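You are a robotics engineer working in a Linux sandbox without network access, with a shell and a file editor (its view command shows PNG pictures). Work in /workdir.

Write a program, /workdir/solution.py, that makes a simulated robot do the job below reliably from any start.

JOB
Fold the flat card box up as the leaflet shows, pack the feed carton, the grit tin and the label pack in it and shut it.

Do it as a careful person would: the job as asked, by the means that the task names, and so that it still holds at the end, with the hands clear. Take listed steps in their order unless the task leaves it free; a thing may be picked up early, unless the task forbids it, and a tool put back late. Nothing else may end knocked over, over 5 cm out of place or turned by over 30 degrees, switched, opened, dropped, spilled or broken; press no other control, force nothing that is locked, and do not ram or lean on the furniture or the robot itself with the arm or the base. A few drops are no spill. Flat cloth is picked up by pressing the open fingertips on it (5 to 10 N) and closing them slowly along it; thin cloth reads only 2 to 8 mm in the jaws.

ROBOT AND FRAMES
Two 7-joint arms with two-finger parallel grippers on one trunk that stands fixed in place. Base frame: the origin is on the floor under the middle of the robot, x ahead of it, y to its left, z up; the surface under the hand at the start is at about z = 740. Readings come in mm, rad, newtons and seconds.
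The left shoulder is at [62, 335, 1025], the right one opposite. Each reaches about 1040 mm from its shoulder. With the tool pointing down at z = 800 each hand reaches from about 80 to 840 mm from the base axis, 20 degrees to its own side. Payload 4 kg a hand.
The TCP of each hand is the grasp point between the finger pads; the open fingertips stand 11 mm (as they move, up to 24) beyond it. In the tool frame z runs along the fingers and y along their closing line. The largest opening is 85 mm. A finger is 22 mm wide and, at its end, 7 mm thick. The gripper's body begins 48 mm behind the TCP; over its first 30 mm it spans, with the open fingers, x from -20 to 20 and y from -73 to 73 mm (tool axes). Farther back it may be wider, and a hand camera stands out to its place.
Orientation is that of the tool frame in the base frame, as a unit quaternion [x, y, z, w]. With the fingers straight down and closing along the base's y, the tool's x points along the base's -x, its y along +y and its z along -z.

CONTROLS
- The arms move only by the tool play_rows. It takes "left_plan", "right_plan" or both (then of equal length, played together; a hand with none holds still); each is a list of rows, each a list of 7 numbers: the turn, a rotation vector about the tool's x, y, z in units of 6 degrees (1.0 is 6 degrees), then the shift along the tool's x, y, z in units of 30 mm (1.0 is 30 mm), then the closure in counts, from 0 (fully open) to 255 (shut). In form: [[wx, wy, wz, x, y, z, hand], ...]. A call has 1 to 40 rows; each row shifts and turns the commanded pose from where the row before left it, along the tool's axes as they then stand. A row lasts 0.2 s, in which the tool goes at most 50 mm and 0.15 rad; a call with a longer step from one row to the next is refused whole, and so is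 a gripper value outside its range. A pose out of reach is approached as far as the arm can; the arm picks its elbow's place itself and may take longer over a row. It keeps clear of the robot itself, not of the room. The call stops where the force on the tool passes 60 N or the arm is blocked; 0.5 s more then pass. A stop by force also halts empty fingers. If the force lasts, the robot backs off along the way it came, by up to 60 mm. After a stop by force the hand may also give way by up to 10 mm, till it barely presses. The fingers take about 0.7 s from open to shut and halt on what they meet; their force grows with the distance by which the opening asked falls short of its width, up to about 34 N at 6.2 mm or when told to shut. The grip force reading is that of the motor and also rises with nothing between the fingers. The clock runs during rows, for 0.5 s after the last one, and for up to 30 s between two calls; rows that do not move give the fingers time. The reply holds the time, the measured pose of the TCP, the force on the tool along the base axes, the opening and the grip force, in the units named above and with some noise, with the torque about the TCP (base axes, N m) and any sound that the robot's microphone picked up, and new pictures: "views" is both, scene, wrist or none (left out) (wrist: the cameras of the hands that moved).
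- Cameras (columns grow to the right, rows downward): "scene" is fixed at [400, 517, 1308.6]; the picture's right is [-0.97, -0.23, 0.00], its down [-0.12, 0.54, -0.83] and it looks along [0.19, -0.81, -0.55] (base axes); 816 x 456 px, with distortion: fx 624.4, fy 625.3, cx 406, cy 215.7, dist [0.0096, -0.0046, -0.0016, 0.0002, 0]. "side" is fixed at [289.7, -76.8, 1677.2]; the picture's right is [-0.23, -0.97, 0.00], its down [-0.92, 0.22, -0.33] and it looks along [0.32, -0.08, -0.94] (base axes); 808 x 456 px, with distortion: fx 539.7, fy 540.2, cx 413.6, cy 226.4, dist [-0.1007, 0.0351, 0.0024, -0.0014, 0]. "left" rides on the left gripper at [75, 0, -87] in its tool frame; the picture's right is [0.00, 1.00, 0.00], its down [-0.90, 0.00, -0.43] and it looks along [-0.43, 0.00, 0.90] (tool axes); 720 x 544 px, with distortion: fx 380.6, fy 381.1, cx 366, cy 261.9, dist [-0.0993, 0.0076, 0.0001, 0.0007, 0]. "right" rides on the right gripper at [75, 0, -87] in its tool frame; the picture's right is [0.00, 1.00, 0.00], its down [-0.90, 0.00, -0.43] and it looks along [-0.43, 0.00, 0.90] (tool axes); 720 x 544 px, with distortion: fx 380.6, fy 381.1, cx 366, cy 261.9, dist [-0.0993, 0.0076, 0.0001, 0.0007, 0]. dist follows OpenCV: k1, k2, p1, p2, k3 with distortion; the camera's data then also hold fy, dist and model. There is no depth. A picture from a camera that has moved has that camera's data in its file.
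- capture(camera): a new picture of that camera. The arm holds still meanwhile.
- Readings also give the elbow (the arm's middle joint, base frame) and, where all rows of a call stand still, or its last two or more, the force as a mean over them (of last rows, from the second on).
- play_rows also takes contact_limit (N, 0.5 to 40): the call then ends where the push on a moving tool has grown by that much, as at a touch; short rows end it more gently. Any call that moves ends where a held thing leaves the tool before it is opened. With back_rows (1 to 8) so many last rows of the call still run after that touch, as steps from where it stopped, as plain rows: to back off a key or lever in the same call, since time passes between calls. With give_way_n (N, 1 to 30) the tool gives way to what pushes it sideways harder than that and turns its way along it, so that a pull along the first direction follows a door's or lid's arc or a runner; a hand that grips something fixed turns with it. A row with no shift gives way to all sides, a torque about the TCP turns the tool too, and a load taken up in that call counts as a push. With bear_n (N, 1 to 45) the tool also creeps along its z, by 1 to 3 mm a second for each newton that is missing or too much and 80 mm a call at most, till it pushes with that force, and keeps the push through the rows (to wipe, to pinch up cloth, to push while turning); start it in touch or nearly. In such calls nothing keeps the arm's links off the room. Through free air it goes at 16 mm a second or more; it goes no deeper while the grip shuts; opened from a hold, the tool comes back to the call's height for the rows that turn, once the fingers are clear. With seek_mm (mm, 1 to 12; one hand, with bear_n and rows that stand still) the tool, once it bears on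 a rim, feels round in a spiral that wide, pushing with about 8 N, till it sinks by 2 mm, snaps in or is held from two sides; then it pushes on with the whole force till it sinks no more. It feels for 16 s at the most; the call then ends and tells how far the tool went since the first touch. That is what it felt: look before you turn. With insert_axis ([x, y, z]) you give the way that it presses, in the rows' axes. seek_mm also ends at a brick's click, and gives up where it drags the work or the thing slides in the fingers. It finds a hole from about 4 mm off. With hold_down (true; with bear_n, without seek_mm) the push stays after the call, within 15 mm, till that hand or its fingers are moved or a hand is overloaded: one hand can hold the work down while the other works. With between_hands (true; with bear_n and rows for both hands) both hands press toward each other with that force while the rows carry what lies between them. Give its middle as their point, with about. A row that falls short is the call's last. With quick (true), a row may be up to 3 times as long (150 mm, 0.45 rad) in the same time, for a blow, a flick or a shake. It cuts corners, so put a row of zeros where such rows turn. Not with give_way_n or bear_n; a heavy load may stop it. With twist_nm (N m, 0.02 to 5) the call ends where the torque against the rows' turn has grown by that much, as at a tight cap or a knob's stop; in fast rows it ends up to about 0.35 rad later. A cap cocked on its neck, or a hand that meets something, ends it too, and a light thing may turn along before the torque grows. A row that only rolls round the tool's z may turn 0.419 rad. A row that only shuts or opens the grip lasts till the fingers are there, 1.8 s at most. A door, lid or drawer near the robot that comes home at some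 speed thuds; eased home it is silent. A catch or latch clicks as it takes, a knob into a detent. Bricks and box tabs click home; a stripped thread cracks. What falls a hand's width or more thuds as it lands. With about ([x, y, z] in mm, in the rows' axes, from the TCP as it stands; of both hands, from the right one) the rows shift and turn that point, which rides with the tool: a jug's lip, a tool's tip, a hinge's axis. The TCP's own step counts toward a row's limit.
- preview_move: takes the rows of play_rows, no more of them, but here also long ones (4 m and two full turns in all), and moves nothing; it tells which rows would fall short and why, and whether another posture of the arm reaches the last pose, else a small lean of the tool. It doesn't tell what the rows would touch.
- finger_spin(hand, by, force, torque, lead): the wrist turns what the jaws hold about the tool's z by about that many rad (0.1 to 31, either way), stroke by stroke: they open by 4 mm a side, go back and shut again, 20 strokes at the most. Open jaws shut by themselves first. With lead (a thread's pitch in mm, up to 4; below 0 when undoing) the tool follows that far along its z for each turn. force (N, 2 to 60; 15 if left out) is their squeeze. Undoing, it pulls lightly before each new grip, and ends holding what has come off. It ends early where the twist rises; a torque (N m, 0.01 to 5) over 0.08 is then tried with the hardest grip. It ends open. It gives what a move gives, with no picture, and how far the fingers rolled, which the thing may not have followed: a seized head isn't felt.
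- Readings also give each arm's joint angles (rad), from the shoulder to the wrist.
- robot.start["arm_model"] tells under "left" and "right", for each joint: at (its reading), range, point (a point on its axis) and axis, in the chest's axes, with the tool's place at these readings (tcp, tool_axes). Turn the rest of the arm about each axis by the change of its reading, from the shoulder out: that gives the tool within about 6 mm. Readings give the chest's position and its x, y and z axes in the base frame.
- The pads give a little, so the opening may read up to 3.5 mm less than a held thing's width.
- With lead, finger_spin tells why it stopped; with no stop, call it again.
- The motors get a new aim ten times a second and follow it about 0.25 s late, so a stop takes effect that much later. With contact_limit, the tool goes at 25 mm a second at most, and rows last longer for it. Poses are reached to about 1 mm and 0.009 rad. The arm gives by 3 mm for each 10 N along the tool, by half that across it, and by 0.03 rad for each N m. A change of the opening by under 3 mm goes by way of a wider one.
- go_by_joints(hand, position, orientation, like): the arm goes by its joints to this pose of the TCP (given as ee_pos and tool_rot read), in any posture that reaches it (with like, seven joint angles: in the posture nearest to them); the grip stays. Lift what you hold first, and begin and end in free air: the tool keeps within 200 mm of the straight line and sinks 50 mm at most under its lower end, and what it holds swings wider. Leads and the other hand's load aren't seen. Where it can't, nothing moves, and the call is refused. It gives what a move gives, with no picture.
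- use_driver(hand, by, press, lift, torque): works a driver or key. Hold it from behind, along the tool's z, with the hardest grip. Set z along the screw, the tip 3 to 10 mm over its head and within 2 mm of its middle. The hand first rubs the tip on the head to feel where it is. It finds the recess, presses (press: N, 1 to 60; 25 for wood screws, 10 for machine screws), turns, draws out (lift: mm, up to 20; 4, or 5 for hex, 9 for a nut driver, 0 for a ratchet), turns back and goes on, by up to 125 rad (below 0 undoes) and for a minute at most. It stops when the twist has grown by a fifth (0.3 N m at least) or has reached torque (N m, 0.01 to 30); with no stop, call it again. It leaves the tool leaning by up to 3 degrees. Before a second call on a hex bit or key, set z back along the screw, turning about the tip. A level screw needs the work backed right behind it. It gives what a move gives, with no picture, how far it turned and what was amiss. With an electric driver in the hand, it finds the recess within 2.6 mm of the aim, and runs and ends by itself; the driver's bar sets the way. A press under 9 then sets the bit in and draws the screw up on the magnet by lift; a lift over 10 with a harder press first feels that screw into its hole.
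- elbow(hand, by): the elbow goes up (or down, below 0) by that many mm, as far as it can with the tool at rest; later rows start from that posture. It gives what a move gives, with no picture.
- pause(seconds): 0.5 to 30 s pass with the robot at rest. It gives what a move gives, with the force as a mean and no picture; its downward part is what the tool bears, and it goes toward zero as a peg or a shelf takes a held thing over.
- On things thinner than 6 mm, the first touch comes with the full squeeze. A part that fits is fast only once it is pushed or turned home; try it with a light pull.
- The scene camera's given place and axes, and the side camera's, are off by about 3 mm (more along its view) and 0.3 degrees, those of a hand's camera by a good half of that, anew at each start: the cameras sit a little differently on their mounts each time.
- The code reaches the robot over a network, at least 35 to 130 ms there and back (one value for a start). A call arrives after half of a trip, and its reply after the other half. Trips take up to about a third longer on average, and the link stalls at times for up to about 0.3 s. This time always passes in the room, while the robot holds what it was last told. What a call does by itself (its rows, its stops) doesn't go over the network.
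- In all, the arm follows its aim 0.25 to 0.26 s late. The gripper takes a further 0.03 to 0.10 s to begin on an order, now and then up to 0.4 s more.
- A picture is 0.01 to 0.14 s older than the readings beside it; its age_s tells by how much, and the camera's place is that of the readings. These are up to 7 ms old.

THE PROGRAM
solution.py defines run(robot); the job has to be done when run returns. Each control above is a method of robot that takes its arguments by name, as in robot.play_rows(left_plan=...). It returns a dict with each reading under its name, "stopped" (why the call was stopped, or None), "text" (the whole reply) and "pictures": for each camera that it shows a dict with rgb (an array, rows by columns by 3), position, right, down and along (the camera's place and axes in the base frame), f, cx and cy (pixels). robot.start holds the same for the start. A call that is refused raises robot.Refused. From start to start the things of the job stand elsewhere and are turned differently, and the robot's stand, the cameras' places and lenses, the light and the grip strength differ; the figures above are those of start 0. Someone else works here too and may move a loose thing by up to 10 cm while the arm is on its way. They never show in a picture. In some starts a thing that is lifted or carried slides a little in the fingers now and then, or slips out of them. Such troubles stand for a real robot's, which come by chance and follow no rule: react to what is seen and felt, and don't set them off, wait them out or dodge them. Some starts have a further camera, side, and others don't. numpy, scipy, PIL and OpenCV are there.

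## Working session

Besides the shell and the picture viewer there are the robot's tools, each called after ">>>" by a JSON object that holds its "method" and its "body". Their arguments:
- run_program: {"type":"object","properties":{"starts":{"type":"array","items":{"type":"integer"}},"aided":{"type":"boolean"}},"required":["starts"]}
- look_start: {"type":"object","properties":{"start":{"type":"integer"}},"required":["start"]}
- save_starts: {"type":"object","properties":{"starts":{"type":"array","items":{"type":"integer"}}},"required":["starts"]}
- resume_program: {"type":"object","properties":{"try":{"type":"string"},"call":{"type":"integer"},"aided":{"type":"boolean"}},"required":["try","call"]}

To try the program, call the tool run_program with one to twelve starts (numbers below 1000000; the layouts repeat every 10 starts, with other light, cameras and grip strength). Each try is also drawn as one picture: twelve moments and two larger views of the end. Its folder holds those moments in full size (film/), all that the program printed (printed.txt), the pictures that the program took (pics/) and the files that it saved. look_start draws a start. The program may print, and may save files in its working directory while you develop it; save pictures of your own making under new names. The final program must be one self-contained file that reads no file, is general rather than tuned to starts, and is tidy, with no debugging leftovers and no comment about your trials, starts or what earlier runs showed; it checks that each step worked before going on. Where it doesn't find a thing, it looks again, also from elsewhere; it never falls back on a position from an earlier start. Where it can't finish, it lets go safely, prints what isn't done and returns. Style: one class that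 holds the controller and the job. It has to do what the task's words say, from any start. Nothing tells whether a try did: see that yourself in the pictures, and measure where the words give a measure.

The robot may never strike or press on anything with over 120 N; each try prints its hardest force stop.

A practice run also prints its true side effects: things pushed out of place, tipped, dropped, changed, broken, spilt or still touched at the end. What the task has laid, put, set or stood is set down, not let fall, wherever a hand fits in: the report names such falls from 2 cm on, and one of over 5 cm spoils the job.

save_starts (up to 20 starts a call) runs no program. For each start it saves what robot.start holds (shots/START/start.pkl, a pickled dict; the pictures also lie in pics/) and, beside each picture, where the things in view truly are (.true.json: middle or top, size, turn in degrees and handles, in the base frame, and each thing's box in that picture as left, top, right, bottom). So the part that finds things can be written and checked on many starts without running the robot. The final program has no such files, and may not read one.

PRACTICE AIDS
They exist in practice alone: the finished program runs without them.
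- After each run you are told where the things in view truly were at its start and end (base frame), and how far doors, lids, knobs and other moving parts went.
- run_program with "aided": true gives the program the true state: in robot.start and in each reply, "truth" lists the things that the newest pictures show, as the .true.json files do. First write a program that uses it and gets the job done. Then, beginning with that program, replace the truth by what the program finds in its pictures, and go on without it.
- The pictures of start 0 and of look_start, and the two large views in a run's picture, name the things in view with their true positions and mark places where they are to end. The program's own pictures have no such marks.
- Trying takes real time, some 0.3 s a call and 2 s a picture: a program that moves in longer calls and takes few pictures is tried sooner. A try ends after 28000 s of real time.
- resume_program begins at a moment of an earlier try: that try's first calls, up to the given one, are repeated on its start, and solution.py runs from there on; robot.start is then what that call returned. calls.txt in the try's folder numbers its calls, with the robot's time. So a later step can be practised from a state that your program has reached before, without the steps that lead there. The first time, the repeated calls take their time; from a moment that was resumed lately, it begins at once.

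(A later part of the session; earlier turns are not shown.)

```bash
cd /workdir && cat src/e_fold.py src/g_shut.py src/h_job.py
```

```text
    # ------------------------------------------------------------------ ways to work card

    def make_room(self, stage, wide=False):
        """Slides the box by its near side to where the stage can be done."""
        for _ in range(1 if wide else 3):
            place = self.choose_place(stage, wide)
            if place is None:
                return
            pose = Pose(point(-82, 0, 27), down(), Y, 34)
            hand = max(HANDS, key=lambda each: min(self.spare_reach(each, pose), self.spare_reach(each, pose, place[None])[0]))
            self.let_go()
            self.park(*HANDS)
            self.look(hand)
            self.slide_box(hand, pose._replace(camera=Y if hand == self.back else -Y), place)
            self.look(hand)
            self.park(*HANDS)

    def slide_box(self, hand, pose, place):
        """Grips the box at a pose and slides it toward a place (x, y, yaw), with the other hand out of the way."""
        keys, other = [("box", key) for key in ("x", "y", "yaw")], OTHER[hand]
        there = {**self.state, **dict(zip(keys, place))}
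        start, goal, aside = self.to_base(pose), self.to_base(pose._replace(gap=0), there), self.to_base(self.lookout(other), there)
        if (aside[0] - self.aim[other][0]) @ Y * SHOULDERS[other][1] > 0:
            self.follow(other, [aside])
        self.travel(hand, shifted(pose, 40 * Z))
        self.move(hand, pose, step=15)
        self.set_gap(hand, 0)
        try:
            self.follow(hand, [goal], step=14, carrying=True)
        finally:
            short = np.linalg.norm(goal[0] - self.measured(hand)[0]) / max(np.linalg.norm(goal[0] - start[0]), 20)
            self.state.update({key: there[key] + short * (self.state[key] - there[key]) for key in keys})
            self.set_gap(hand, pose.gap)

    @staticmethod
    def face_at(spot, out, along, camera):
        """The pose of shut fingers whose narrow side, turned away from out, has its end at the spot."""
        return Pose(spot + 11 * np.sign(camera @ out) * tool_axes(along, camera)[:, 0], along, camera)

    def lift_edge(self, hand, crease, out, width, along, camera, clear=0):
        """Raises a flat panel: the fingers press against its edge and carry it up by friction."""
        lean = turn(np.cross(Z, out), 1.8)
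        edge = (crease + width * out) * [1, 1, 0]

        def at(spot):
            return self.face_at(spot, out, lean @ along, lean @ camera)

        self.travel(hand, at(edge + (6 + clear) * out + 22 * Z))
        if self.move(hand, at(edge + (6 + clear) * out + 6 * Z), contact_limit=8):
            raise Setback("something lies in the way")
        aim = edge + 5 * out + 0.5 * Z
        self.move(hand, at(edge + 6 * out + 4 * Z), at(aim), step=15)
        while self.force(hand)[2] < 2.5 and aim[2] > -4:
            aim = aim - 1.5 * Z
            self.move(hand, at(aim))
        for slack in (5, 0, 0, 0, 0):
            push, offset = self.force(hand) @ out, (self.here(hand).tip - at(edge).tip) @ out
            if push > 13.5 or offset < -6:
                break
            aim = aim - out * min(14, 0.9 * (15 - push) + slack)
            self.move(hand, at(aim), step=4)
        offset = (self.here(hand).tip - at(edge).tip) @ out
        preload = offset - (aim - edge) @ out
        arc = [edge + (offset - width + (width - preload) * cos(a)) * out + (width - 0.4 * preload) * sin(a) * Z
               for a in (0, 1, 2, 3.5, 5, 7, 9, 12, *range(15, 56, 4))]
        self.move(hand, *map(at, arc), step=10)
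        self.move(hand, at(edge + (6 + clear / 2) * out + arc[-1][2] * Z), step=10)

    def raise_panel(self, hand, panel, *how):
        """Lifts a panel's edge, unless it is seen to stand high enough for the fingers to get behind it."""
        self.look(hand, panel)
        if self.state[panel] < 40:
            self.lift_edge(hand, *how)
            self.state[panel] = 25

    def overbend(self, hand, crease, out, width, along, camera, start, top, dwell=0):
        """Pushes a raised panel over past its angle, since card springs back, and eases it back."""
        def at(angle, away=0):
            if angle <= 90:
                spot = crease + ((width - 3) * cos(angle) + 1.5 * sin(angle) + away) * out
                spot[2] = max(3, crease[2] + width * sin(angle) - 12)
            else:
                spot = crease + (width - 10) * (cos(angle) * out + sin(angle) * Z) + 1.5 * (sin(angle) * out - cos(angle) * Z)
            return self.face_at(spot, out, along, camera)

        self.travel(hand, shifted(at(start, 10), 30 * Z), 80)
        self.move(hand, at(start, 10), *map(at, np.arange(start + 20, top, 10)), at(top), at(top), step=20)
        if dwell:
            self.note(self.robot.pause(seconds=dwell))
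        self.move(hand, *map(at, np.arange(top, 49, -6)), at(50, 10), step=20)

    @staticmethod
    def jaws_at(outer, gap, lean):
        """The pose of jaws that close in the Y-Z plane, by the tip of the finger toward -Y."""
        return Pose(np.array(outer, float) + gap / 2 * ray(lean), down(lean), X, gap)

    @staticmethod
    def jaws_between(outer, inner):
        """The pose of jaws whose fingertips are at two points of a Y-Z plane."""
        span = np.array(inner, float) - outer
        return Pose(outer + span / 2, point(0, span[2], -span[1]), X, np.linalg.norm(span))

    # ------------------------------------------------------------------ folding

    def hold_floor(self, hand):
        end = 1 if hand == self.back else -1
        if not self.holder or self.holder[0] != hand:
            self.let_go()
            self.park(*HANDS)
            self.look(hand)
            self.hold(hand, point(0, 45 * end, CARD), -45 * end, 38)

    def fold_side(self, name):
        side, out = name + " side", X if name == "far" else -X
        if name == "far":
            self.make_room("far side")
        ends = {self.front: 1, self.back: -1}
        hand = max(ends, key=lambda each: min(40, self.spare_reach(each, Pose(147 * out + 45 * ends[each] * Y, down(10 * ends[each])))))
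        end, along = ends[hand], down(10 * ends[hand])
        self.hold_floor(OTHER[hand])
        self.raise_panel(hand, side, 81.5 * out + point(0, 45 * end, 1.5), out, 48.5, along, X)
        if self.state[side] < 79:
            self.overbend(hand, 81.5 * out + point(0, -10 * end, 1.5), out, 48.5, along, X,
                          max(0, self.state[side] - 25), 150, 20)
            self.state[side] = 86
            self.look(hand, side)
        if self.state[side] < 79:
            raise Setback(f"it stands at {self.state[side]:.0f} degrees only")

    def fold_ear(self, name, place):
        """Wraps an ear round the end of its side: one finger stays on the side, one sweeps the ear."""
        ear, sign, end = f"{name} {place} ear", 1 if name == "far" else -1, 1 if place == "back" else -1
        self.make_room(place + " ears")
        if place == "front":
            hand, top = self.front, 150
            self.hold_floor(self.back)
        else:
            hand, top = self.back, 170
            self.hold_front_wall(45, 15)
        self.look(hand)

        def at(angle, gap=None, away=0):
            gap = gap or np.interp(angle, [60, 90, 135, 150, 170], [66, 54, 31, 22, 10])
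            slope, half = 84 + 5 * angle / 170, angle / 2
            up, inward = point(sign * cos(slope), 0, sin(slope)), point(-sign * sin(slope), 0, cos(slope))
            middle = inward * cos(half) - end * Y * sin(half)
            radius = (gap / 2 - 1.5 * sin(half)) / cos(half) if angle < 165 else 36
            corner = point(81.5 * sign, 68.5 * end, 1.5) + 16 * up
            return Pose(corner + middle * (radius * sin(half) - 1.5 * cos(half) - 11 - away), -up, -sign * middle, gap)

        sweep = [angle for angle in (*range(0, 151, 15), 160, 170) if angle <= top]
        start, leave = at(0, away=20), at(75, away=6)._replace(gap=68)
        self.travel(hand, shifted(start, -53 * start.along))
        self.move(hand, start, step=20)
        if self.move(hand, *map(at, sweep[:7]), contact_limit=7):
            self.move(hand, start, start, start, step=15)
            raise Setback("it catches on the wall")
        self.move(hand, *map(at, sweep[7:]), *[at(top)] * 5, step=20)
        self.move(hand, *map(at, sweep[:4:-1]), leave, shifted(leave, -63 * leave.along), step=20)
        self.state[ear] = 0.6 * (top - 13)
        self.look(hand, ear)
        if self.state[ear] < 50:
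            raise Setback("it still sticks out")

    def fold_inner_wall(self):
        hand, crease = self.front, point(0, -127, 1.5)
        self.make_room("front wall")
        self.hold_floor(self.back)
        self.raise_panel(hand, "inner wall", crease, -Y, 46.5, -Z, -Y)
        self.overbend(hand, crease + 1.5 * Z, -Y, 46.5, -Z, -Y, 0, 160)
        self.state.update({"wall top": 6, "inner wall": 74})
        self.look(hand, "inner wall")
        if self.state["wall top"] + self.state["inner wall"] < 50:
            raise Setback("it lies too flat")

    def fold_front_wall(self):
        """Stands the front wall up, rolls the inner wall over the ears and locks its tabs."""
        hand = self.front
        self.make_room("front wall")
        self.hold_floor(self.back)
        self.look(hand, "front wall")
        if self.state["front wall"] < 14:
            self.lift_edge(hand, point(0, -71.5, 1.5), -Y, 57, -Z, -Y, clear=25)
            self.state["front wall"] = 25
            self.look(hand, "front wall")
        if self.state["front wall"] < 14:
            raise Setback("it lies too flat")
        if self.state["front wall"] < 80 or self.clicks < 2:
            self.clicks = 0
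            self.roll_over(hand)
            for pinch in (8, 7.5, 8.6):
                self.press_tabs(hand, pinch)
                if self.clicks >= 2:
                    break
                self.pinch_low(hand)
            self.move(hand, *[self.here(hand)._replace(gap=35)] * 3, shifted(self.here(hand), 70 * Z)._replace(gap=35))
        self.state.update(DOUBLE_WALL if self.clicks >= 2 else {"front wall": 52, "wall top": 35, "inner wall": 76})
        self.look(hand, "front wall")
        if self.state["front wall"] < 80 or self.clicks < 2:
            raise Setback("its tabs haven't clicked home")
        self.state.update(DOUBLE_WALL)
        self.locked = set(DOUBLE_WALL)

    def roll_over(self, hand):
        """One finger stands the front wall up; the other then draws the inner wall down against it."""
        self.travel(hand, self.jaws_at((0, -160, 50), 85, 52))
        rising = [(0, -71.5 - 29 * cos(a) - 1.5 * sin(a) + a / 22.5, 1.5 + 29 * sin(a) - 1.5 * cos(a)) for a in (35, 50, 65, 80, 90)]
        self.move(hand, *[self.jaws_at(spot, 85, 52) for spot in ((0, -135, 14), (0, -118, 12))], step=30)
        self.move(hand, *[self.jaws_at(spot, 85, 52) for spot in rising], step=5)
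        rolling = [self.jaws_at((0, -69, 29), gap, 52) for gap in (75, 65, 58)]
        rolling += [self.jaws_between(point(0, -69, 28), point(0, -66.5 + 29 * cos(a) + 1.5 * sin(a), 57 - 29 * sin(a) + 1.5 * cos(a)))
                    for a in (-15, 0, *range(10, 71, 10))]
        self.move(hand, *[pose for pose in rolling for _ in range(2)], step=15)
        self.move(hand, *[self.jaws_at((0, -74, 28), gap, 0) for gap in (14, 14, 8, 8, 8)])

    def pinch_low(self, hand):
        """Pinches the foot of the inner wall against the front wall."""
        self.move(hand, *[self.jaws_at((0, y, z), gap, 0) for y, z, gap in ((-76, 32, 22), (-74, 32, 30), (-74, 24, 34), (-74, 12, 34))], step=15)
        self.move(hand, *[self.jaws_at((0, -73.5, 15.4 - gap / 10), gap, 0) for gap in (28, 24, 20, 16, 12, 8, 0) for _ in range(3)])
        self.move(hand, *[self.jaws_at((0, -74, z), 14, 0) for z in (15.4, 15.4, 15.4, 22)])

    def press_tabs(self, hand, pinch):
        """With the double wall between the jaws, leans the hand over till its palm bears on the wall's top."""
        def at(height, tilt=55, gap=14, y=-67.0):
            return Pose(point(0.2 * (tilt - 55) + 11 * cos(tilt), y, height + 11 * sin(tilt)), down(0, tilt), X, gap)

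        self.move(hand, *[at(20, tilt) for tilt in (15, 30, 45, 55)], at(14))
        self.set_gap(hand, pinch)
        for height in (11, 7, 3, *range(0, -16, -2)):
            self.move(hand, at(height, gap=pinch, y=-67.5))
            if self.force(hand)[2] > 48 or self.clicks >= 2:
                break
        self.set_gap(hand, 20)
        self.move(hand, at(22, y=-68.3, gap=20), step=10)

    def hold_front_wall(self, lean, force):
        if self.holder != (self.front, force):
            self.let_go()
            self.park(*HANDS)
            self.look(self.front)
            self.hold(self.front, point(0, -64.5, WALL_TOP), lean, force)

    def hold_lid(self):
        self.make_room("wings")
        if self.holder != (self.front, 38):
            self.let_go()
            self.park(*HANDS)
            self.look(self.front)
            self.hold(self.front, point(0, 160, CARD), 22, 38)

    def fold_wing(self, name):
        wing, out, hand = name + " wing", X if name == "far" else -X, self.back
        self.hold_lid()
        crease = 77 * out + point(0, 210, 1.5)
        self.raise_panel(hand, wing, crease, out, 41, down(-10), X)
        self.overbend(hand, crease, out, 41, down(-10), X, np.clip(self.state[wing] - 25, 0, 50), 165, 3)
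        self.state[wing] = 96
        self.look(hand, wing)
        if self.state[wing] < 88:
            raise Setback(f"it stands at {self.state[wing]:.0f} degrees only")

    def fold_flap(self):
        hand, crease = self.back, point(0, 253.5, 1.5)
        self.hold_lid()
        self.raise_panel(hand, "flap", crease, Y, 41, -Z, Y)
        self.overbend(hand, crease, Y, 41, -Z, Y, 0, 116)
        self.state["flap"] = 58
        self.look(hand, "flap")
        if self.state["flap"] < 40:
            raise Setback(f"it stands at {self.state['flap']:.0f} degrees only")

    # ------------------------------------------------------------------ shutting

    def raise_lid(self):
        """Swings lid and back wall up by the flap, so that they stay high enough to reach under."""
        hand = self.back
        self.make_room("lid")
        self.hold_front_wall(62, 20)
        self.look(hand, "back wall", "flap")
        start, flap = self.state["back wall"], self.state["flap"]

        def at(wall, bend, distance=19, gap=0):
            spot, normal = on_lid(wall, 0, distance, bend)
            return Pose(spot - CARD / 2 * normal, -ray(wall + bend), X, gap)

        self.travel(hand, at(start, flap, 90, 30), 150)
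        self.move(hand, at(start, flap, 19, 30), step=25)
        self.set_gap(hand, 0)
        self.move(hand, *[shifted(at(wall, flap - wall / 3), ray(wall)) for wall in np.linspace(start + 5, 80, 10)], step=20)
        self.note(self.robot.pause(seconds=10))
        self.move(hand, *[at(wall, flap - wall / 3 + 0.3 * (80 - wall)) for wall in (70, 60, 45)], step=20)
        self.set_gap(hand, 30)
        self.move(hand, at(45, flap - 5, 90, 30), step=20)
        self.state["back wall"] = 34
        self.look(hand, "back wall")
        if self.state["back wall"] < 24:
            raise Setback("it lies too flat")

    @staticmethod
    def leaning_on(spot, normal, lean):
        """The pose of shut fingers that touch a surface with that edge of their tips which is nearest to it."""
        return Pose(spot + 7 * np.tanh(4 * ray(lean) @ normal) * ray(lean), down(lean))

    def swing_lid_over(self):
        """Pushes back wall and lid over from behind, and frees the front hand."""
        self.hold_front_wall(62, 20)
        self.travel(self.back, Pose(point(0, 270, 62), down(-60)), 200)
        self.state.update({"back wall": 50, "lid": 38})
        way = ((14, 0, 60), (25, 0, 64), (35, 0, 66), (45, 0, 66), (55, 0, 65), (65, 3, 62), (75, 10, 60),
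               (82, 20, 55), (86, 32, 55), (88, 45, 55), (89, 56, 55))
        self.move(self.back, *[self.leaning_on(*on_lid(wall, lid, 92), -lean) for wall, lid, lean in way], step=15)
        self.holder = None
        self.move(self.front, self.here(self.front), Pose(point(0, -72, 64), down(62)), Pose(point(0, -100, 66), down(62)), step=12)
        self.move(self.back, self.leaning_on(*on_lid(90, 63, 92), -55), step=15)

    def tuck_flap(self):
        """Takes lid and flap between the jaws, bends the flap in, and leads it down behind the front wall."""
        def on_top(lid, from_edge=18):
            return on_lid(90, lid, 133 - from_edge)[0] + 3 * Y

        def astride(lid, flap, from_edge=18, down_flap=26):
            return self.jaws_between(on_lid(90, lid, down_flap, flap)[0] + 3 * Y, on_top(lid, from_edge))

        def work(*poses):
            self.move(self.front, *[pose for pose in poses for _ in range(2)], step=8)

        first = shifted(astride(63, 45), -3 * Y)
        self.move(self.front, Pose(point(0, -115, 90), down(50)), Pose(point(0, -90, 150), down(15), X, first.gap))
        self.move(self.front, *[shifted(first, point(0, -5, 25))] * 2, first, step=15)
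        self.move(self.back, *[Pose(point(0, y, z), down(-50)) for y, z in ((10, 125), (95, 100), (92, 40))])
        self.move(self.back, self.leaning_on(point(0, 71, 40), Y, -50), step=6)
        work(*[shifted(astride(63, flap), -3 * Y) for flap in (60, 72)], *[astride(63, flap) for flap in range(84, 121, 12)])
        work(astride(66, 122), astride(69, 122), astride(72, 120, 19, 24), astride(75, 114, 20, 21), astride(78, 106, 21, 18))
        work(*[self.jaws_between(point(0, y, z), on_top(78, 22)) for y, z in ((-70, 60), (-80, 56))])
        for lid in (81, 85, 88, 90.5):
            work(self.jaws_between(point(0, -80, 56 - 1.2 * (lid - 77)), on_top(lid, 24)))
            if lid < 90 and self.force(self.front)[2] > 7:
                raise Setback("the flap has come down on the front wall")
        clear = shifted(self.here(self.front), 3 * Z)._replace(gap=65)
        self.move(self.front, clear, clear, clear, shifted(clear, 40 * Z), step=15)
        self.move(self.back, Pose(point(0, 100, 50), down(-45)), Pose(point(0, 130, 150), down(-45)))

    def shut_lid(self):
        self.swing_lid_over()
        self.tuck_flap()
        self.park(*HANDS)
        self.state.update({"back wall": 90, "lid": 90, "flap": 90})
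        self.look(self.front, "back wall+lid", "lid")
        if self.state["back wall"] + self.state["lid"] < 168:
            self.state["flap"] = 58
            raise Setback("it has sprung open")

    # ------------------------------------------------------------------ the job

    def steps(self):
        """The job's steps in their order: what each does, its method and that method's arguments."""
        steps = [("finding the box and the things", self.survey)]
        steps += [(f"folding the {name} side", self.fold_side, name) for name in ("near", "far")]
        steps += [(f"folding the {name} front ear", self.fold_ear, name, "front") for name in ("near", "far")]
        steps += [("folding the inner wall", self.fold_inner_wall), ("locking the front wall", self.fold_front_wall)]
        steps += [(f"folding the {name} back ear", self.fold_ear, name, "back") for name in ("near", "far")]
        steps += [(f"folding the {name} wing", self.fold_wing, name) for name in ("far", "near")]
        steps += [("folding the lid's flap", self.fold_flap)]
        steps += [(f"packing the {thing}", self.pack, thing) for thing in ITEMS]
        return steps + [("raising the lid", self.raise_lid), ("shutting the lid", self.shut_lid)]

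    def attempt(self, name, method, *arguments):
        """Tries a step a few times, taking the hands away after each setback."""
        for retry in range(5):
            self.retry = retry
            try:
                if retry and self.ground is not None:
                    self.review()
                method(*arguments)
                return True
            except (Setback, self.robot.Refused) as setback:
                print(f"Setback in {name}: {setback}")
                self.retreat()
        return False

    def run(self):
        steps = self.steps()
        while steps and self.attempt(*steps[0]):
            steps.pop(0)
        print("Not done: " + "; ".join(step[0] for step in steps) if steps else "The box is folded, packed and shut.")


def run(robot):
    BoxPacker(robot).run()
```

```bash
cd /workdir && ls runs/060_start84 | head -30; grep -n "" runs/060_start84/log.txt | awk -F: '{print}' | sed -n 1,5p; grep -n -E "^ *(27[0-9]|28[0-9]|29[0-2]) " runs/060_start84/log.txt | cut -c1-330
```

```text
calls.txt
film
film.png
log.txt
pics
printed.txt
relief.png
solution.py
state_0000.txt
state_0017.txt
state_0036.txt
state_0065.txt
state_0073.txt
state_0081.txt
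state_0094.txt
state_0122.txt
state_0136.txt
state_0144.txt
state_0167.txt
state_0181.txt
state_0195.txt
state_0256.txt
state_0325.txt
state_0390.txt
state_0406.txt
1:0 ===== finding the box and the things 0s
2:2   survey r tip[ 484. -200.  271.] d[0.1 0.1 0.1] F[ 0.4 -0.3  0. ] g0.2
3:4   survey l tip[483.6 200.  271.2] d[-0.4  0.   0.2] F[ 0.4 -0.6 -0.3] g0.1
4:6 locate feed carton True q1.00 [747.8 174.4   0.  -92.    0.    0. ] ([746.0, 172.0, 749.0], 88.0, 0) [187.3 198.2   0. ]
5:6 locate grit tin True q1.00 [783.3 -33.1   0.   -0.    0.    0. ] ([782.0, -36.0, 749.0], -80.0, 0) [175.3 -11.9   0. ]
314:270   retreat r tip[36.2 -2.5 95.7] d[ 1.2 -1.7 -1. ] F[ 1.  -1.3 -1. ] g52.5
315:271   travel r tip[ -68.5 -171.2  194.6] d[-0.4 -1.3 -0.4] F[-0.3 -0.   0.1] g0.3
316:272 look r () True q0.99 [534.2 -84.5  -0.6]  err 0.2 1.5 yaw 0.4 fw=90/90 wt=85/80 iw=95/99 fl=56/55 ns=90/89 nfe=90/90 nbe=93/94 nw=93/92 fs=90/89 ffe=90/90 fbe=93/84 fw=93/92
317:273   travel r tip[-33.9  -1.5 159.5] d[ 1.1 -1.5 -0.5] F[-0.6  0.2  0.1] g0.3
318:275   travel r tip[ 85.   -0.4 160. ] d[ 0.1 -0.3 -0. ] F[-0.5 -0.4 -0.2] g0.3
319:277   travel r tip[ -67.9 -170.6  193.2] d[-0.  -0.5 -1.8] F[0.3 0.2 0.5] g0.3
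320:278   travel l tip[-53.6 282.6 271.4] d[-0.3 -1.2  0.5] F[-0.1  0.5  0.7] g0.1
321:280   travel l tip[-67.1 249.7 194.1] d[ 0.8 -0.3 -0.9] F[-0.5 -0.5 -0.1] g0.1
322:281   travel r tip[ -48.3 -116.9  271.6] d[ 0.9 -0.9  0.7] F[ 0.2  0.8 -0.4] g0.3
323:282 locate grit tin True q0.45 [464.3 210.6   1.   -3.    0.    1. ] ([553.0, -67.0, 752.0], -62.0, 180) [-72.9 294.3   1. ]
324:282 locate label pack True q1.00 [ 676.1 -311.8    0.    12.4    0.     0. ] ([676.0, -314.0, 749.0], -167.0, 0) [ 144.2 -225.8    0. ]
325:283   travel r tip[ -67.3 -168.8  193. ] d[ 0.7  1.2 -2. ] F[ 0.2  0.6 -0.2] g0.3
326:284 look l () True q1.00 [533.9 -85.7  -0.7]  err -0.1 0.3 yaw 0.3 fw=90/90 wt=85/80 iw=95/99 fl=56/55 ns=90/89 nfe=90/90 nbe=93/94 nw=93/92 fs=90/89 ffe=90/90 fbe=93/84 fw=93/92
327:284 grasp Grasp(hand='right', spin=0, pitch=30, roll=-12)
328:285    ! stopped in row 16 (left hand): the force on the tool passed its limit at 76 N (the readings are from after the stop) (hand on the other arm); the commanded pose
329:285   travel r tip[-113.2  234.9  169.7] d[ -0.4 -80.   90. ] F[-3.   8.  11.6] g30.5
330:285 RETREAT path>.Setback: stopped in row 16 (left hand): the force on the tool passed its limit at 76 N (the readings are from after the stop) (hand on the other arm); the commanded pose is now the measured one
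331:286   retreat l tip[-71.5 266.4 219.7] d[ 2.5 21.8  1.7] F[ 2.1  0.3 -0.1] g0.0
332:287   travel l tip[-60.9 279.6 198.6] d[ 5.7 26.9  3.8] F[1.8 4.3 1.3] g0.0
333:288   retreat r tip[-97.6 178.9 149.7] d[ 14.7 -26.6 -21.4] F[ 0.1 -0.2 -0.3] g40.0
334:289   travel r tip[ -56.7 -193.7  212.9] d[ 11.7 -21.4  18.7] F[0.1 0.8 0.4] g0.1
335:290   travel r tip[ -68.1 -170.7  194.5] d[-0.1 -0.7 -0.5] F[ 0.1 -0.2 -0.3] g0.1
336:291 look r () True q0.99 [533.8 -84.5  -0.6]  err -0.2 1.4 yaw 0.4 fw=90/90 wt=85/80 iw=95/99 fl=56/55 ns=90/89 nfe=90/90 nbe=93/94 nw=93/92 fs=90/89 ffe=90/90 fbe=93/84 fw=93/92
337:292   travel r tip[-35.9  -0.4 158.7] d[-0.8 -0.4 -1.3] F[-0.3  0.4 -0.5] g0.1
```

```bash
cd /workdir && sed -n 296,315p runs/060_start84/log.txt | cut -c1-250; sed -n 337,400p runs/060_start84/log.txt | cut -c1-230; cat dev/sheet.py; cat dev/x_drop.py
```

```text
256 locate feed carton True q1.00 [ 515.8 -116.2   -1.6    4.    -0.7    0. ] ([515.0, -111.0, 752.0], 3.0, 0) [-17.8 -30.6  -1.6]
256 end [533.9 -85.9  -0.7]  err -0.1 0.1 yaw 0.3 fw=90/90 wt=85/80 iw=95/99 fl=56/55 ns=90/89 nfe=90/90 nbe=93/94 nw=93/92 fs=90/89 ffe=90/90 fbe=93/84 fw=93/92
256 ===== packing the grit tin 573s
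257 look l () True q1.00 [533.9 -85.8  -0.7]  err -0.1 0.2 yaw 0.3 fw=90/90 wt=85/80 iw=95/99 fl=56/55 ns=90/89 nfe=90/90 nbe=93/94 nw=93/92 fs=90/89 ffe=90/90 fbe=93/84 fw=93/92
257 grasp Grasp(hand='right', spin=15, pitch=15, roll=0)
258   travel r tip[226.3  48.9  81.8] d[-0.9  0.8  0.1] F[ 0.6  0.1 -0.6] g62.1
259 locate grit tin True q1.00 [782.5 -35.1   0.    0.1   0.    0. ] ([782.0, -36.0, 749.0], -80.0, 0) [248.   53.6   0. ]
260   pick_up r tip[240.7  52.3  32.7] d[-0.3  0.7  1.2] F[-0.7 -0.4  0.2] g62.1
261   pick_up r tip[247.3  53.1   5.6] d[-0.6 -0.5  1.3] F[ 0.9  0.3 -0.1] g62.1
262   pick_up r tip[247.9  53.3   5.2] d[-0.  -0.3  0.8] F[ 0.8 -0.2  0.1] g54.3
263   pick_up r tip[248.5  53.5   3.9] d[ 0.1 -0.1  1.3] F[-0.4  0.3 -0.3] g49.1
263 ARMED grit tin 11 12
264   set_down r tip[187.8  37.9  64.7] d[1.6 1.4 0.3] F[ 0.8  0.4 -0.8] g49.1
266   set_down r tip[42.9 -0.8 67.8] d[0.8 2.3 0.4] F[ 0.1 -0.2  0. ] g43.1
267         truth  fl[ 0.1 -0.2  1. ] y-0 t0 fe[-18.6 -26.4  12. ] y4 t0 gr[18.9 19.  12. ] y-61 t180 la[ 144.7 -226.5    9. ] y14 t0
267 RETREAT <run_path>.Setback: INDUCED: the held thing left the tool
268   retreat l tip[-77.  259.4 220.8] d[-0.3 -0.4 -0.6] F[-0.4 -0.2  0.8] g0.1
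269   travel l tip[-67.  249.6 194.5] d[ 1.  -0.4 -0.5] F[-1.1 -0.5 -0.5] g0.1
270   retreat r tip[36.2 -2.5 95.7] d[ 1.2 -1.7 -1. ] F[ 1.  -1.3 -1. ] g52.5
271   travel r tip[ -68.5 -171.2  194.6] d[-0.4 -1.3 -0.4] F[-0.3 -0.   0.1] g0.3
292   travel r tip[-35.9  -0.4 158.7] d[-0.8 -0.4 -1.3] F[-0.3  0.4 -0.5] g0.1
294   travel r tip[ 84.9  -1.2 160. ] d[-0.1 -1.3 -0. ] F[-0.2  0.5  0.6] g0.1
296   travel r tip[ -69.1 -168.8  194.8] d[-1.1  1.2 -0.2] F[ 0.3  0.6 -0.1] g0.1
297   travel l tip[-56.4 281.9 270.8] d[-3.6 -2.4 -0.3] F[-0.   0.6  0.4] g0.0
299   travel l tip[-67.2 250.1 194.7] d[ 0.9  0.  -0.3] F[-0.4  0.6 -0.4] g0.0
300   travel r tip[ -47.7 -115.9  270.5] d[ 0.9  0.  -0.5] F[ 0.1 -0.2  0.1] g0.1
301 locate grit tin True q0.50 [462.5 216.3   1.   -2.9   0.    1. ] ([553.0, -67.0, 752.0], -62.0, 180) [-74.6 300.    1. ]
301 locate label pack True q1.00 [ 676.1 -311.6    0.    12.5    0.     0. ] ([676.0, -314.0, 749.0], -167.0, 0) [ 144.8 -225.5    0. ]
302   travel r tip[ -68.1 -170.8  193.9] d[-0.1 -0.9 -1.1] F[ 0.  -0.7  0.4] g0.1
303 look l () True q1.00 [534.  -85.5  -0.7]  err -0.0 0.5 yaw 0.3 fw=90/90 wt=85/80 iw=95/99 fl=57/55 ns=90/89 nfe=90/90 nbe=93/94 nw=93/92 fs=90/89 ffe=90/90 fbe=93/84 fw=93/92
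303 grasp Grasp(hand='left', spin=0, pitch=15, roll=0)
304   travel l tip[-95.4 301.   80.8] d[ 0.3 -0.6 -1.8] F[-0.3  0.2  0.8] g30.7
305 locate grit tin False q0.62 [462.5 216.3   1.   -2.9   0.    1. ] ([553.0, -67.0, 752.0], -62.0, 180) [-75.  300.9   1. ]
306   travel l tip[-52.5 283.4 270. ] d[ 0.9 -1.5 -0.9] F[1.1 0.2 0.5] g0.1
307 locate grit tin True q0.97 [554.2 -66.2   1.3  -3.5   0.    2. ] ([553.0, -67.0, 752.0], -62.0, 180) [20.  19.5  1.3]
307 grasp Grasp(hand='right', spin=30, pitch=0, roll=0)
308   travel l tip[-67.4 249.7 195.5] d[ 0.5 -0.3  0.5] F[0.2 0.4 0. ] g0.1
309   travel r tip[20.5 18.9 82.8] d[ 0.5 -0.6  0. ] F[-0.1  0.3 -0.2] g63.1
310 locate grit tin True q0.85 [553.7 -65.6   2.8  -5.3   0.    2. ] ([553.0, -67.0, 752.0], -62.0, 180) [19.5 20.1  2.8]
311   pick_up r tip[20.5 19.5 31.6] d[ 1.1 -0.6 -0.7] F[ 0.1 -0.6  0.2] g63.1
312   pick_up r tip[20.3 19.1  4.8] d[ 0.9 -1.   0.5] F[-0.8 -0.4  0. ] g63.1
313   pick_up r tip[20.3 19.   4.6] d[ 0.8 -1.1  0.3] F[-0.6  0.1 -0.1] g53.7
314   pick_up r tip[20.3 19.1  3.1] d[ 0.8 -1.   0.7] F[-0.4  0.9  0. ] g49.1
315   set_down r tip[26.6 12.7 63.9] d[ 0.4 -0.5 -0.4] F[-0.4  0.4 -1.3] g49.1
316   set_down r tip[42.5 -3.2 64.3] d[ 0.5 -0.2 -0.2] F[-0.5 -0.6  0.1] g49.1
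317 inhand [0. 0. 0.]
318   set_down r tip[42.2 -3.6 29.5] d[ 0.2 -0.5 -1. ] F[ 0.5 -0.7 -0.4] g49.1
319    ! stopped in row 1 (right hand): the force on the tool changed by as much as was asked; the commanded pose now lies on the row's line, as far along as the tool go
319   set_down r tip[42.  -3.2  2.9] d[-0.  -0.1  6.4] F[0.2 0.  0.4] g49.1
320   set_down r tip[42.7 -3.4 32.3] d[ 0.7 -0.2  0.9] F[-0.4 -0.9 -0.3] g59.5
321   travel r tip[42.5 41.5 35.6] d[ 0.4 -0.5  0.6] F[ 0.6 -0.6 -0.4] g0.0
322   push_to_spot r tip[41.9 14.6 11.4] d[-0.2 -1.5  1.4] F[ 0.5 -0.9  0.3] g0.0
323   push_to_spot r tip[43.3 41.5 72.5] d[ 1.1 -0.5  2.5] F[0.4 0.  0.7] g0.0
324   travel r tip[ -69.1 -170.   194.9] d[-1.1  0.1 -0.1] F[-0.3  0.3  0.1] g0.0
325 look l () True q1.00 [534.1 -85.5  -0.7]  err 0.1 0.5 yaw 0.3 fw=90/90 wt=85/80 iw=95/99 fl=57/55 ns=90/89 nfe=90/90 nbe=93/94 nw=93/92 fs=90/89 ffe=90/90 fbe=93/84 fw=93/92
325 locate grit tin True q1.00 [ 576.9 -104.4    3.2   -1.1    0.     2. ] ([576.0, -107.0, 752.0], -83.0, 180) [ 43.  -18.4   3.2]
325 end [534.1 -85.5  -0.7]  err 0.1 0.5 yaw 0.3 fw=90/90 wt=85/80 iw=95/99 fl=57/55 ns=90/89 nfe=90/90 nbe=93/94 nw=93/92 fs=90/89 ffe=90/90 fbe=93/84 fw=93/92
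325 ===== packing the label pack 697s
326 look l () True q1.00 [534.1 -85.5  -0.7]  err 0.1 0.5 yaw 0.3 fw=90/90 wt=85/80 iw=95/99 fl=57/55 ns=90/89 nfe=90/90 nbe=93/94 nw=93/92 fs=90/89 ffe=90/90 fbe=93/84 fw=93/92
326 grasp Grasp(hand='right', spin=0, pitch=0, roll=0)
327   travel r tip[ 144.9 -224.6   81.9] d[ 0.3 -0.2  0.4] F[-0.3 -0.3 -0.1] g39.0
328 locate label pack True q1.00 [ 675.8 -313.7    0.    12.5    0.     0. ] ([676.0, -314.0, 749.0], -167.0, 0) [ 144.3 -226.6    0. ]
329   pick_up r tip[ 145.3 -227.5   30.1] d[ 0.9 -1.1  0.6] F[-0.2  0.5  0.8] g39.0
330   pick_up r tip[ 145.  -227.7    2.4] d[ 0.6 -1.3  0.9] F[ 0.1 -0.3  0.3] g39.0
331   pick_up r tip[ 144.7 -227.5    2.6] d[ 0.3 -1.1  1.1] F[-0.3  0.4  0.2] g29.7
332   pick_up r tip[ 144.7 -227.5    2. ] d[ 0.3 -1.1  1.2] F[ 0.   0.  -0.6] g18.8
332 RETREAT <run_path>.Setback: the jaws haven't got it
333   retreat l tip[-77.6 257.4 222.8] d[-0.2 -0.8  0.4] F[-0.5 -0.   1.1] g0.1
334   travel l tip[-67.1 249.5 196.2] d[ 0.9 -0.5  1.2] F[-0.1 -0.3  0.6] g0.1
335   retreat r tip[ 144.9 -229.4   33.4] d[ 0.4 -1.9  1.1] F[-0.1  0.6  1. ] g28.8
336   travel r tip[ -67.3 -172.3  195.2] d[ 0.7 -2.2  0.2] F[-0.7  0.1  0.5] g0.2
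337 look r () True q0.99 [533.9 -84.9  -0.6]  err -0.2 1.1 yaw 0.4 fw=90/90 wt=85/80 iw=95/99 fl=56/55 ns=90/89 nfe=90/90 nbe=93/94 nw=93/92 fs=90/89 ffe=90/90 fbe=93/84 fw=93/92
338   travel r tip[-34.3   0.8 160.1] d[0.7 0.8 0.1] F[-0.2 -0.8 -0.2] g0.2
340   travel r tip[ 84.8   0.3 159.8] d[-0.1  0.3 -0.2] F[ 0.3  0.  -0.8] g0.2
342   travel r tip[ -67.6 -170.8  196.3] d[ 0.5 -0.8  1.3] F[0.4 0.1 0. ] g0.2
343   travel l tip[-51.8 284.4 272.1] d[1.3 0.1 1.1] F[ 0.3 -0.4 -0.3] g0.1
345   travel l tip[-67.2 250.4 195.7] d[0.8 0.4 0.7] F[0.3 0.5 0.6] g0.1
346   travel r tip[ -49.  -115.5  271.5] d[-0.4  0.1  0.5] F[-0.7  1.  -0.1] g0.2
347 locate label pack True q1.00 [ 759.5 -328.8   -1.3   10.9   -0.1    0. ] ([759.0, -330.0, 749.0], -169.0, 0) [ 228.3 -241.4   -1.3]
348   travel r tip[ -68.5 -168.9  194.6] d[-0.5  1.2 -0.4] F[0.5 0.3 0. ] g0.2
349 look l () True q1.00 [534.  -85.7  -0.7]  err 0.0 0.3 yaw 0.3 fw=90/90 wt=85/80 iw=95/99 fl=56/55 ns=90/89 nfe=90/90 nbe=93/94 nw=93/92 fs=90/89 ffe=90/90 fbe=93/84 fw=93/92
349 grasp Grasp(hand='right', spin=0, pitch=0, roll=0)
350   travel r tip[ 228.8 -238.7   78. ] d[ 0.5  1.7 -2.2] F[ 0.1  0.7 -0.2] g38.8
351 locate label pack True q0.00 [ 759.7 -329.6    2.3   10.8   -5.1    0. ] ([759.0, -330.0, 749.0], -169.0, 0) [ 228.5 -241.3    2.3]
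import sys,glob,cv2,numpy as np
# sheet.py out cols scale run:call[:x,y,w,h] ...
def picmap(run):
    calls=[int(l.split()[0]) for l in open(f'runs/{run}/calls.txt') if l.strip().endswith('capture')]
    fs=[f for f in sorted(glob.glob(f'runs/{run}/pics/*.png')) if '/000_' not in f]
    return dict(zip(calls,fs))
out,cols,sc=sys.argv[1],int(sys.argv[2]),float(sys.argv[3]); ims=[]
for a in sys.argv[4:]:
    a=a.split(':'); m=picmap(a[0]); c=min(m,key=lambda k:abs(k-int(a[1]))); im=cv2.imread(m[c])
    if len(a)>2: x,y,w,h=map(int,a[2].split(',')); im=im[y:y+h,x:x+w]
    im=cv2.resize(im,(int(720*sc),int(544*sc)),interpolation=cv2.INTER_AREA); cv2.putText(im,f"{a[0][4:]} {c} {m[c].split('/')[-1][:-4]}",(4,14),0,0.45,(0,0,255),1); ims.append(im)
while len(ims)%cols: ims.append(ims[0]*0)
cv2.imwrite(out,np.vstack([np.hstack(ims[i:i+cols]) for i in range(0,len(ims),cols)]))

import random
class Dropper(Spy):
    left=None
    def play_rows(s,**kw):
        key=[k for k in kw if k.endswith('_plan')][0]; rows=kw[key]
        if s.left is not None and 'contact_limit' not in kw:
            if s.left<len(rows):
                rows=rows[:s.left+2]; rows=[r if i<s.left else r[:6]+[max(0,r[6]-50)] for i,r in enumerate(rows)]
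                n=len(rows); kw[key]=rows+[[0]*6+[rows[-1][6]]]*3; s.left=None
                r=Spy.__getattr__(s,'play_rows')(**kw)
                kw[key]=[[0]*6+[rows[-1][6]+50]]*3
                r=dict(Spy.__getattr__(s,'play_rows')(**kw)); r['stopped']='INDUCED: the held thing left the tool'; r['text']+=f"\nstopped in row {n}: the held thing left the tool"
                return r
            s.left-=len(rows)
        return Spy.__getattr__(s,'play_rows')(**kw)
class Dev2(Dev):
    def set_down(s,thing,grasp):
        s.dropped=getattr(s,'dropped',set())
        if thing not in s.dropped:
            s.dropped.add(thing); take,put=s.taking(thing,grasp,0),s.putting(thing,grasp,0)
            d=np.linalg.norm(take.tip-put.tip); spin=np.arccos(np.clip(take.camera@put.camera,-1,1))
            rows=3+int(.3*d/25)+1+int(max(.7*d/25,spin/.12))+1
            s.robot.left=random.Random(int(s.robot.t*10)).randint(3+(rows-3)//2,rows-1); s.robot.say('ARMED',thing,s.robot.left,rows)
        try: super().set_down(thing,grasp)
        except Setback:
            s.robot.left=None; s.peek('x'); t=s.robot.truth.get(thing); O,A=s.frame()
            print('  DROP',thing,t and ((np.array(t['centre'])-O)@A,round((t['yaw']-s.state['box','yaw']+90)%180-90),t.get('tilt')))
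            raise
        s.robot.left=None
    def attempt(s,name,method,*a):
        r=super().attempt(name,method,*a)
        if not r and name.startswith('packing'): print('FAILED',name); return True
        return r
def run(robot):
    d=Dev2(Dropper(robot))
    if STATE:
        name,dd=pickle.loads(zlib.decompress(base64.b64decode(STATE))); d.__dict__.update(dd); d.first=name
    d.run(); print('calls',d.robot.n,'t',d.robot.t)
```

```bash
cd /workdir && ls runs/060_start84/pics | sed -n 1,200p | tr '\n' ' '; cat dev/harness.py
```

```text
000_left.json 000_left.png 000_right.json 000_right.png 000_scene.json 000_scene.png 000_side.json 000_side.png 007_left.json 007_left.png 008_right.json 008_right.png 012_right.json 012_right.png 021_right.json 021_right.png 022_left.json 022_left.png 023_left.json 023_left.png 030_right.json 030_right.png 047_right.json 047_right.png 051_right.json 051_right.png 061_right.json 061_right.png 062_left.json 062_left.png 068_right.json 068_right.png 083_right.json 083_right.png 084_right.json 084_right.png 093_right.json 093_right.png 094_right.json 094_right.png 102_right.json 102_right.png 103_right.json 103_right.png 118_right.json 118_right.png 119_right.json 119_right.png 129_right.json 129_right.png 149_right.json 149_right.png 152_right.json 152_right.png 156_left.json 156_left.png 165_left.json 165_left.png 166_left.json 166_left.png 174_left.json 174_left.png 177_right.json 177_right.png 184_left.json 184_left.png 199_left.json 199_left.png 200_left.json 200_left.png 214_left.json 214_left.png 215_left.json 215_left.png 230_left.json 230_left.png 233_left.json 233_left.png 235_left.json 235_left.png 243_side.json 243_side.png 249_right.json 249_right.png 251_right.json 251_right.png 253_right.json 253_right.png 256_left.json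 256_left.png 259_right.json 259_right.png 262_left.json 262_left.png 264_right.json 264_right.png 267_left.json 267_left.png 270_right.json 270_right.png 278_right.json 278_right.png 282_right.json 282_right.png 286_right.json 286_right.png 294_left.json 294_left.png 295_left.json 295_left.png 298_right.json 298_right.png 306_side.json 306_side.png 311_right.json 311_right.png 313_right.json 313_right.png 315_right.json 315_right.png 319_left.json 319_left.png 322_right.json 322_right.png 324_left.json 324_left.png 331_right.json 331_right.png 333_right.json 333_right.png 335_right.json 335_right.png 339_left.json 339_left.png 342_right.json 342_right.png 344_left.json 344_left.png 346_left.json 346_left.png 348_left.json 348_left.png 351_right.json 351_right.png 359_right.json 359_right.png 367_left.json 367_left.png 368_left.json 368_left.png 370_right.json 370_right.png 380_right.json 380_right.png 382_right.json 382_right.png 384_right.json 384_right.png 387_left.json 387_left.png 390_right.json 390_right.png 392_left.json 392_left.png 394_right.json 394_right.png 402_side.json 402_side.png 408_right.json 408_right.png 410_right.json 410_right.png 412_right.json 412_right.png 415_left.json 415_left.png 418_right.json 418_right.png 420_left.json 420_left.png 422_right.json 422_right.png 429_right.json 429_right.png 435_right.json 435_right.png 436_right.json 436_right.png 441_left.json 441_left.png 451_left.json 451_left.png 472_right.json 472_right.png 

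# ---------------------------------------------------------------- DEV HARNESS
import pickle, base64, zlib, time, traceback
np.set_printoptions(precision=1, suppress=True, linewidth=220)
class Spy:
    def __init__(s, r): s._r=r; s.start=r.start; s.Refused=r.Refused; s.n=0; s.truth={}; s.log=open('log.txt','w'); s.take(r.start); s.t=0
    def take(s, r):
        for t in r.get('truth') or []: s.truth[t['name']]=t
    def __getattr__(s, k):
        f=getattr(s._r,k)
        def g(**kw):
            s.n+=1; r=f(**kw); s.take(r); s.t=r.get('t',s.t)
            for l in r['text'].split('\n'):
                if l and not l.startswith(('stops so far','t:','left_','right_','chest','left joints','right joints')) and k!='capture': s.say('   !',l[:160])
            return r
        return g
    def say(s,*a): print(s.n,*a,file=s.log,flush=True)
PEEK=('drag_clear',)
class Dev(BoxPacker):
    def tname(s,p):
        p=p.replace('near','left' if s.mirror>0 else 'right').replace('far','right' if s.mirror>0 else 'left').replace('wing','lid wing')
        return 'flat card box '+('lid flap' if p=='flap' else p)
    def report(s,tag):
        T=s.robot.truth; S=s.state; out=''
        if 'flat card box' in T:
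            t=T['flat card box']; e=(s.frame()[0]-t['centre'])@s.frame()[1]
            out+=f" err {e[0]:.1f} {e[1]:.1f} yaw {(S['box','yaw']-t['yaw']+180)%360-180:.1f}"
        for p in PANELS:
            t=T.get(s.tname(p),{}).get('now')
            if S[p]>3 or (t or 0)>3: out+=f" {''.join(w[0] for w in p.split())}{'l' if p=='flap' else ''}={S[p]:.0f}"+(f"/{t:.0f}" if t is not None else '')
        s.robot.say(tag,np.array([S['box',k] for k in ('x','y','yaw')]),out)
    def fit(s,*a,**k):
        s.q=super().fit(*a,**k); return s.q
    def find_box(s,v,*c):
        r=super().find_box(v,*c); s.report(f"look {v['hand'][0]} {c} {r} q{s.q:.2f}"); return r
    def locate(s,thing,*a,**k):
        s.q=-1; r=super().locate(thing,*a,**k); S=s.state; t=s.robot.truth.get(thing)
        s.robot.say('locate',thing,r,f'q{s.q:.2f}',np.array([S[thing,k] for k in ('x','y','z','yaw','tilt','stance')]),t and (t['centre'],t['yaw'],t.get('tilt')),(s.frame(thing)[0]-s.frame()[0])@s.frame()[1]); return r
    def follow(s,hand,goals,*a,**k):
        import sys
        f=sys._getframe(1)
        while f.f_code.co_name in ('move','follow','set_gap'): f=f.f_back
        try: return super().follow(hand,goals,*a,**k)
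        finally:
            if goals:
                o=[h for h in HANDS if h!=hand][0]
                s.robot.say(f"  {f.f_code.co_name} {hand[0]} tip{s.here(hand).tip} d{(s.measured(hand)[0]-goals[-1][0])@s.frame()[1]} F{s.force(hand)} g{s.reading[hand+'_finger_gap']}"+(f" oF{s.force(o)}" if s.holder and s.holder[0]==o else ''))
                if f.f_code.co_name in PEEK and s.robot.truth: s.peek(f.f_code.co_name)
    def peek(s,who):
        old=s.robot.truth; s.robot.truth={}; s.robot.capture(camera='side' if 'side' in s.robot.start['pictures'] else 'scene'); T=s.robot.truth; s.robot.truth={**old,**T}; O,A=s.frame()
        out=''
        for p in (('front wall','wall top','inner wall') if 'wall' in who or who in('press_tabs','pinch_low') else ('back wall','lid','flap') if who in('raise_lid','swing_lid_over','tuck_flap','work') else ()):
            out+=f" {p[0]}={T.get(s.tname(p),{}).get('now')}"
        for n in ['flat card box']+([] if out else list(ITEMS)):
            if n in T: out+=f" {n[:2]}{(np.array(T[n]['centre'])-O)@A} y{(T[n]['yaw']-s.state['box','yaw']+90)%180-90:.0f} t{T[n].get('tilt')}"
        s.robot.say('        truth',out)
    def choose_grasp(s,thing):
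        g=super().choose_grasp(thing); s.robot.say('grasp',g); return g
    def way_clear(s,*a):
        w=super().way_clear(*a); s.robot.say('way',w@s.frame()[1]); return w
    def seat(s,*a):
        o=super().seat(*a); s.robot.say('inhand',o@s.frame()[1]); return o
    def choose_place(s,stage,wide):
        p=super().choose_place(stage,wide)
        s.robot.say('place',stage,p); return p
    def attempt(s,name,method,*a):
        d={k:v for k,v in s.__dict__.items() if k not in('robot','reading')}
        open(f'state_{s.robot.n:04d}.txt','w').write(base64.b64encode(zlib.compress(pickle.dumps((name,d)))).decode())
        s.robot.say('=====',name,f'{s.robot.t:.0f}s')
        r=super().attempt(name,method,*a); s.report('end')
        if name.startswith('finding'): s.robot.say('cal',s.state['table'],[np.array([s.state[h,i]*(1 if i<3 else 10) for i in range(6)]) for h in HANDS]); cv2.imwrite('relief.png',np.dstack([s.ground*255,np.clip(s.heights(['box',*s.found],0)*3,0,255),s.relief]).astype(np.uint8))
        return r
    def retreat(s):
        s.robot.say('RETREAT',traceback.format_exc()[-200:].split('\n')[-2]); print('  at call',s.robot.n); super().retreat()
    def steps(s):
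        st=super().steps(); names=[x[0] for x in st]
        a=names.index(s.first) if getattr(s,'first',None) else 0
        b=[i for i,n in enumerate(names) if UNTIL and UNTIL in n]
        return st[a:b[0]+1 if b else None]
def run(robot):
    d=Dev(Spy(robot))
    if STATE:
        name,dd=pickle.loads(zlib.decompress(base64.b64decode(STATE))); dd['state']={**d.state,**dd['state']}; d.__dict__.update(dd); d.first=name
    t=time.process_time()
    w=time.time(); d.run(); print('calls',d.robot.n,'t',d.robot.t,'cpu',round(time.process_time()-t),'wall',round(time.time()-w))
```

```bash
cd /workdir && python3 dev/sheet.py /tmp/s.png 2 0.8 060_start84:274 060_start84:276 060_start84:279 060_start84:282
```

```text
(no output)
```

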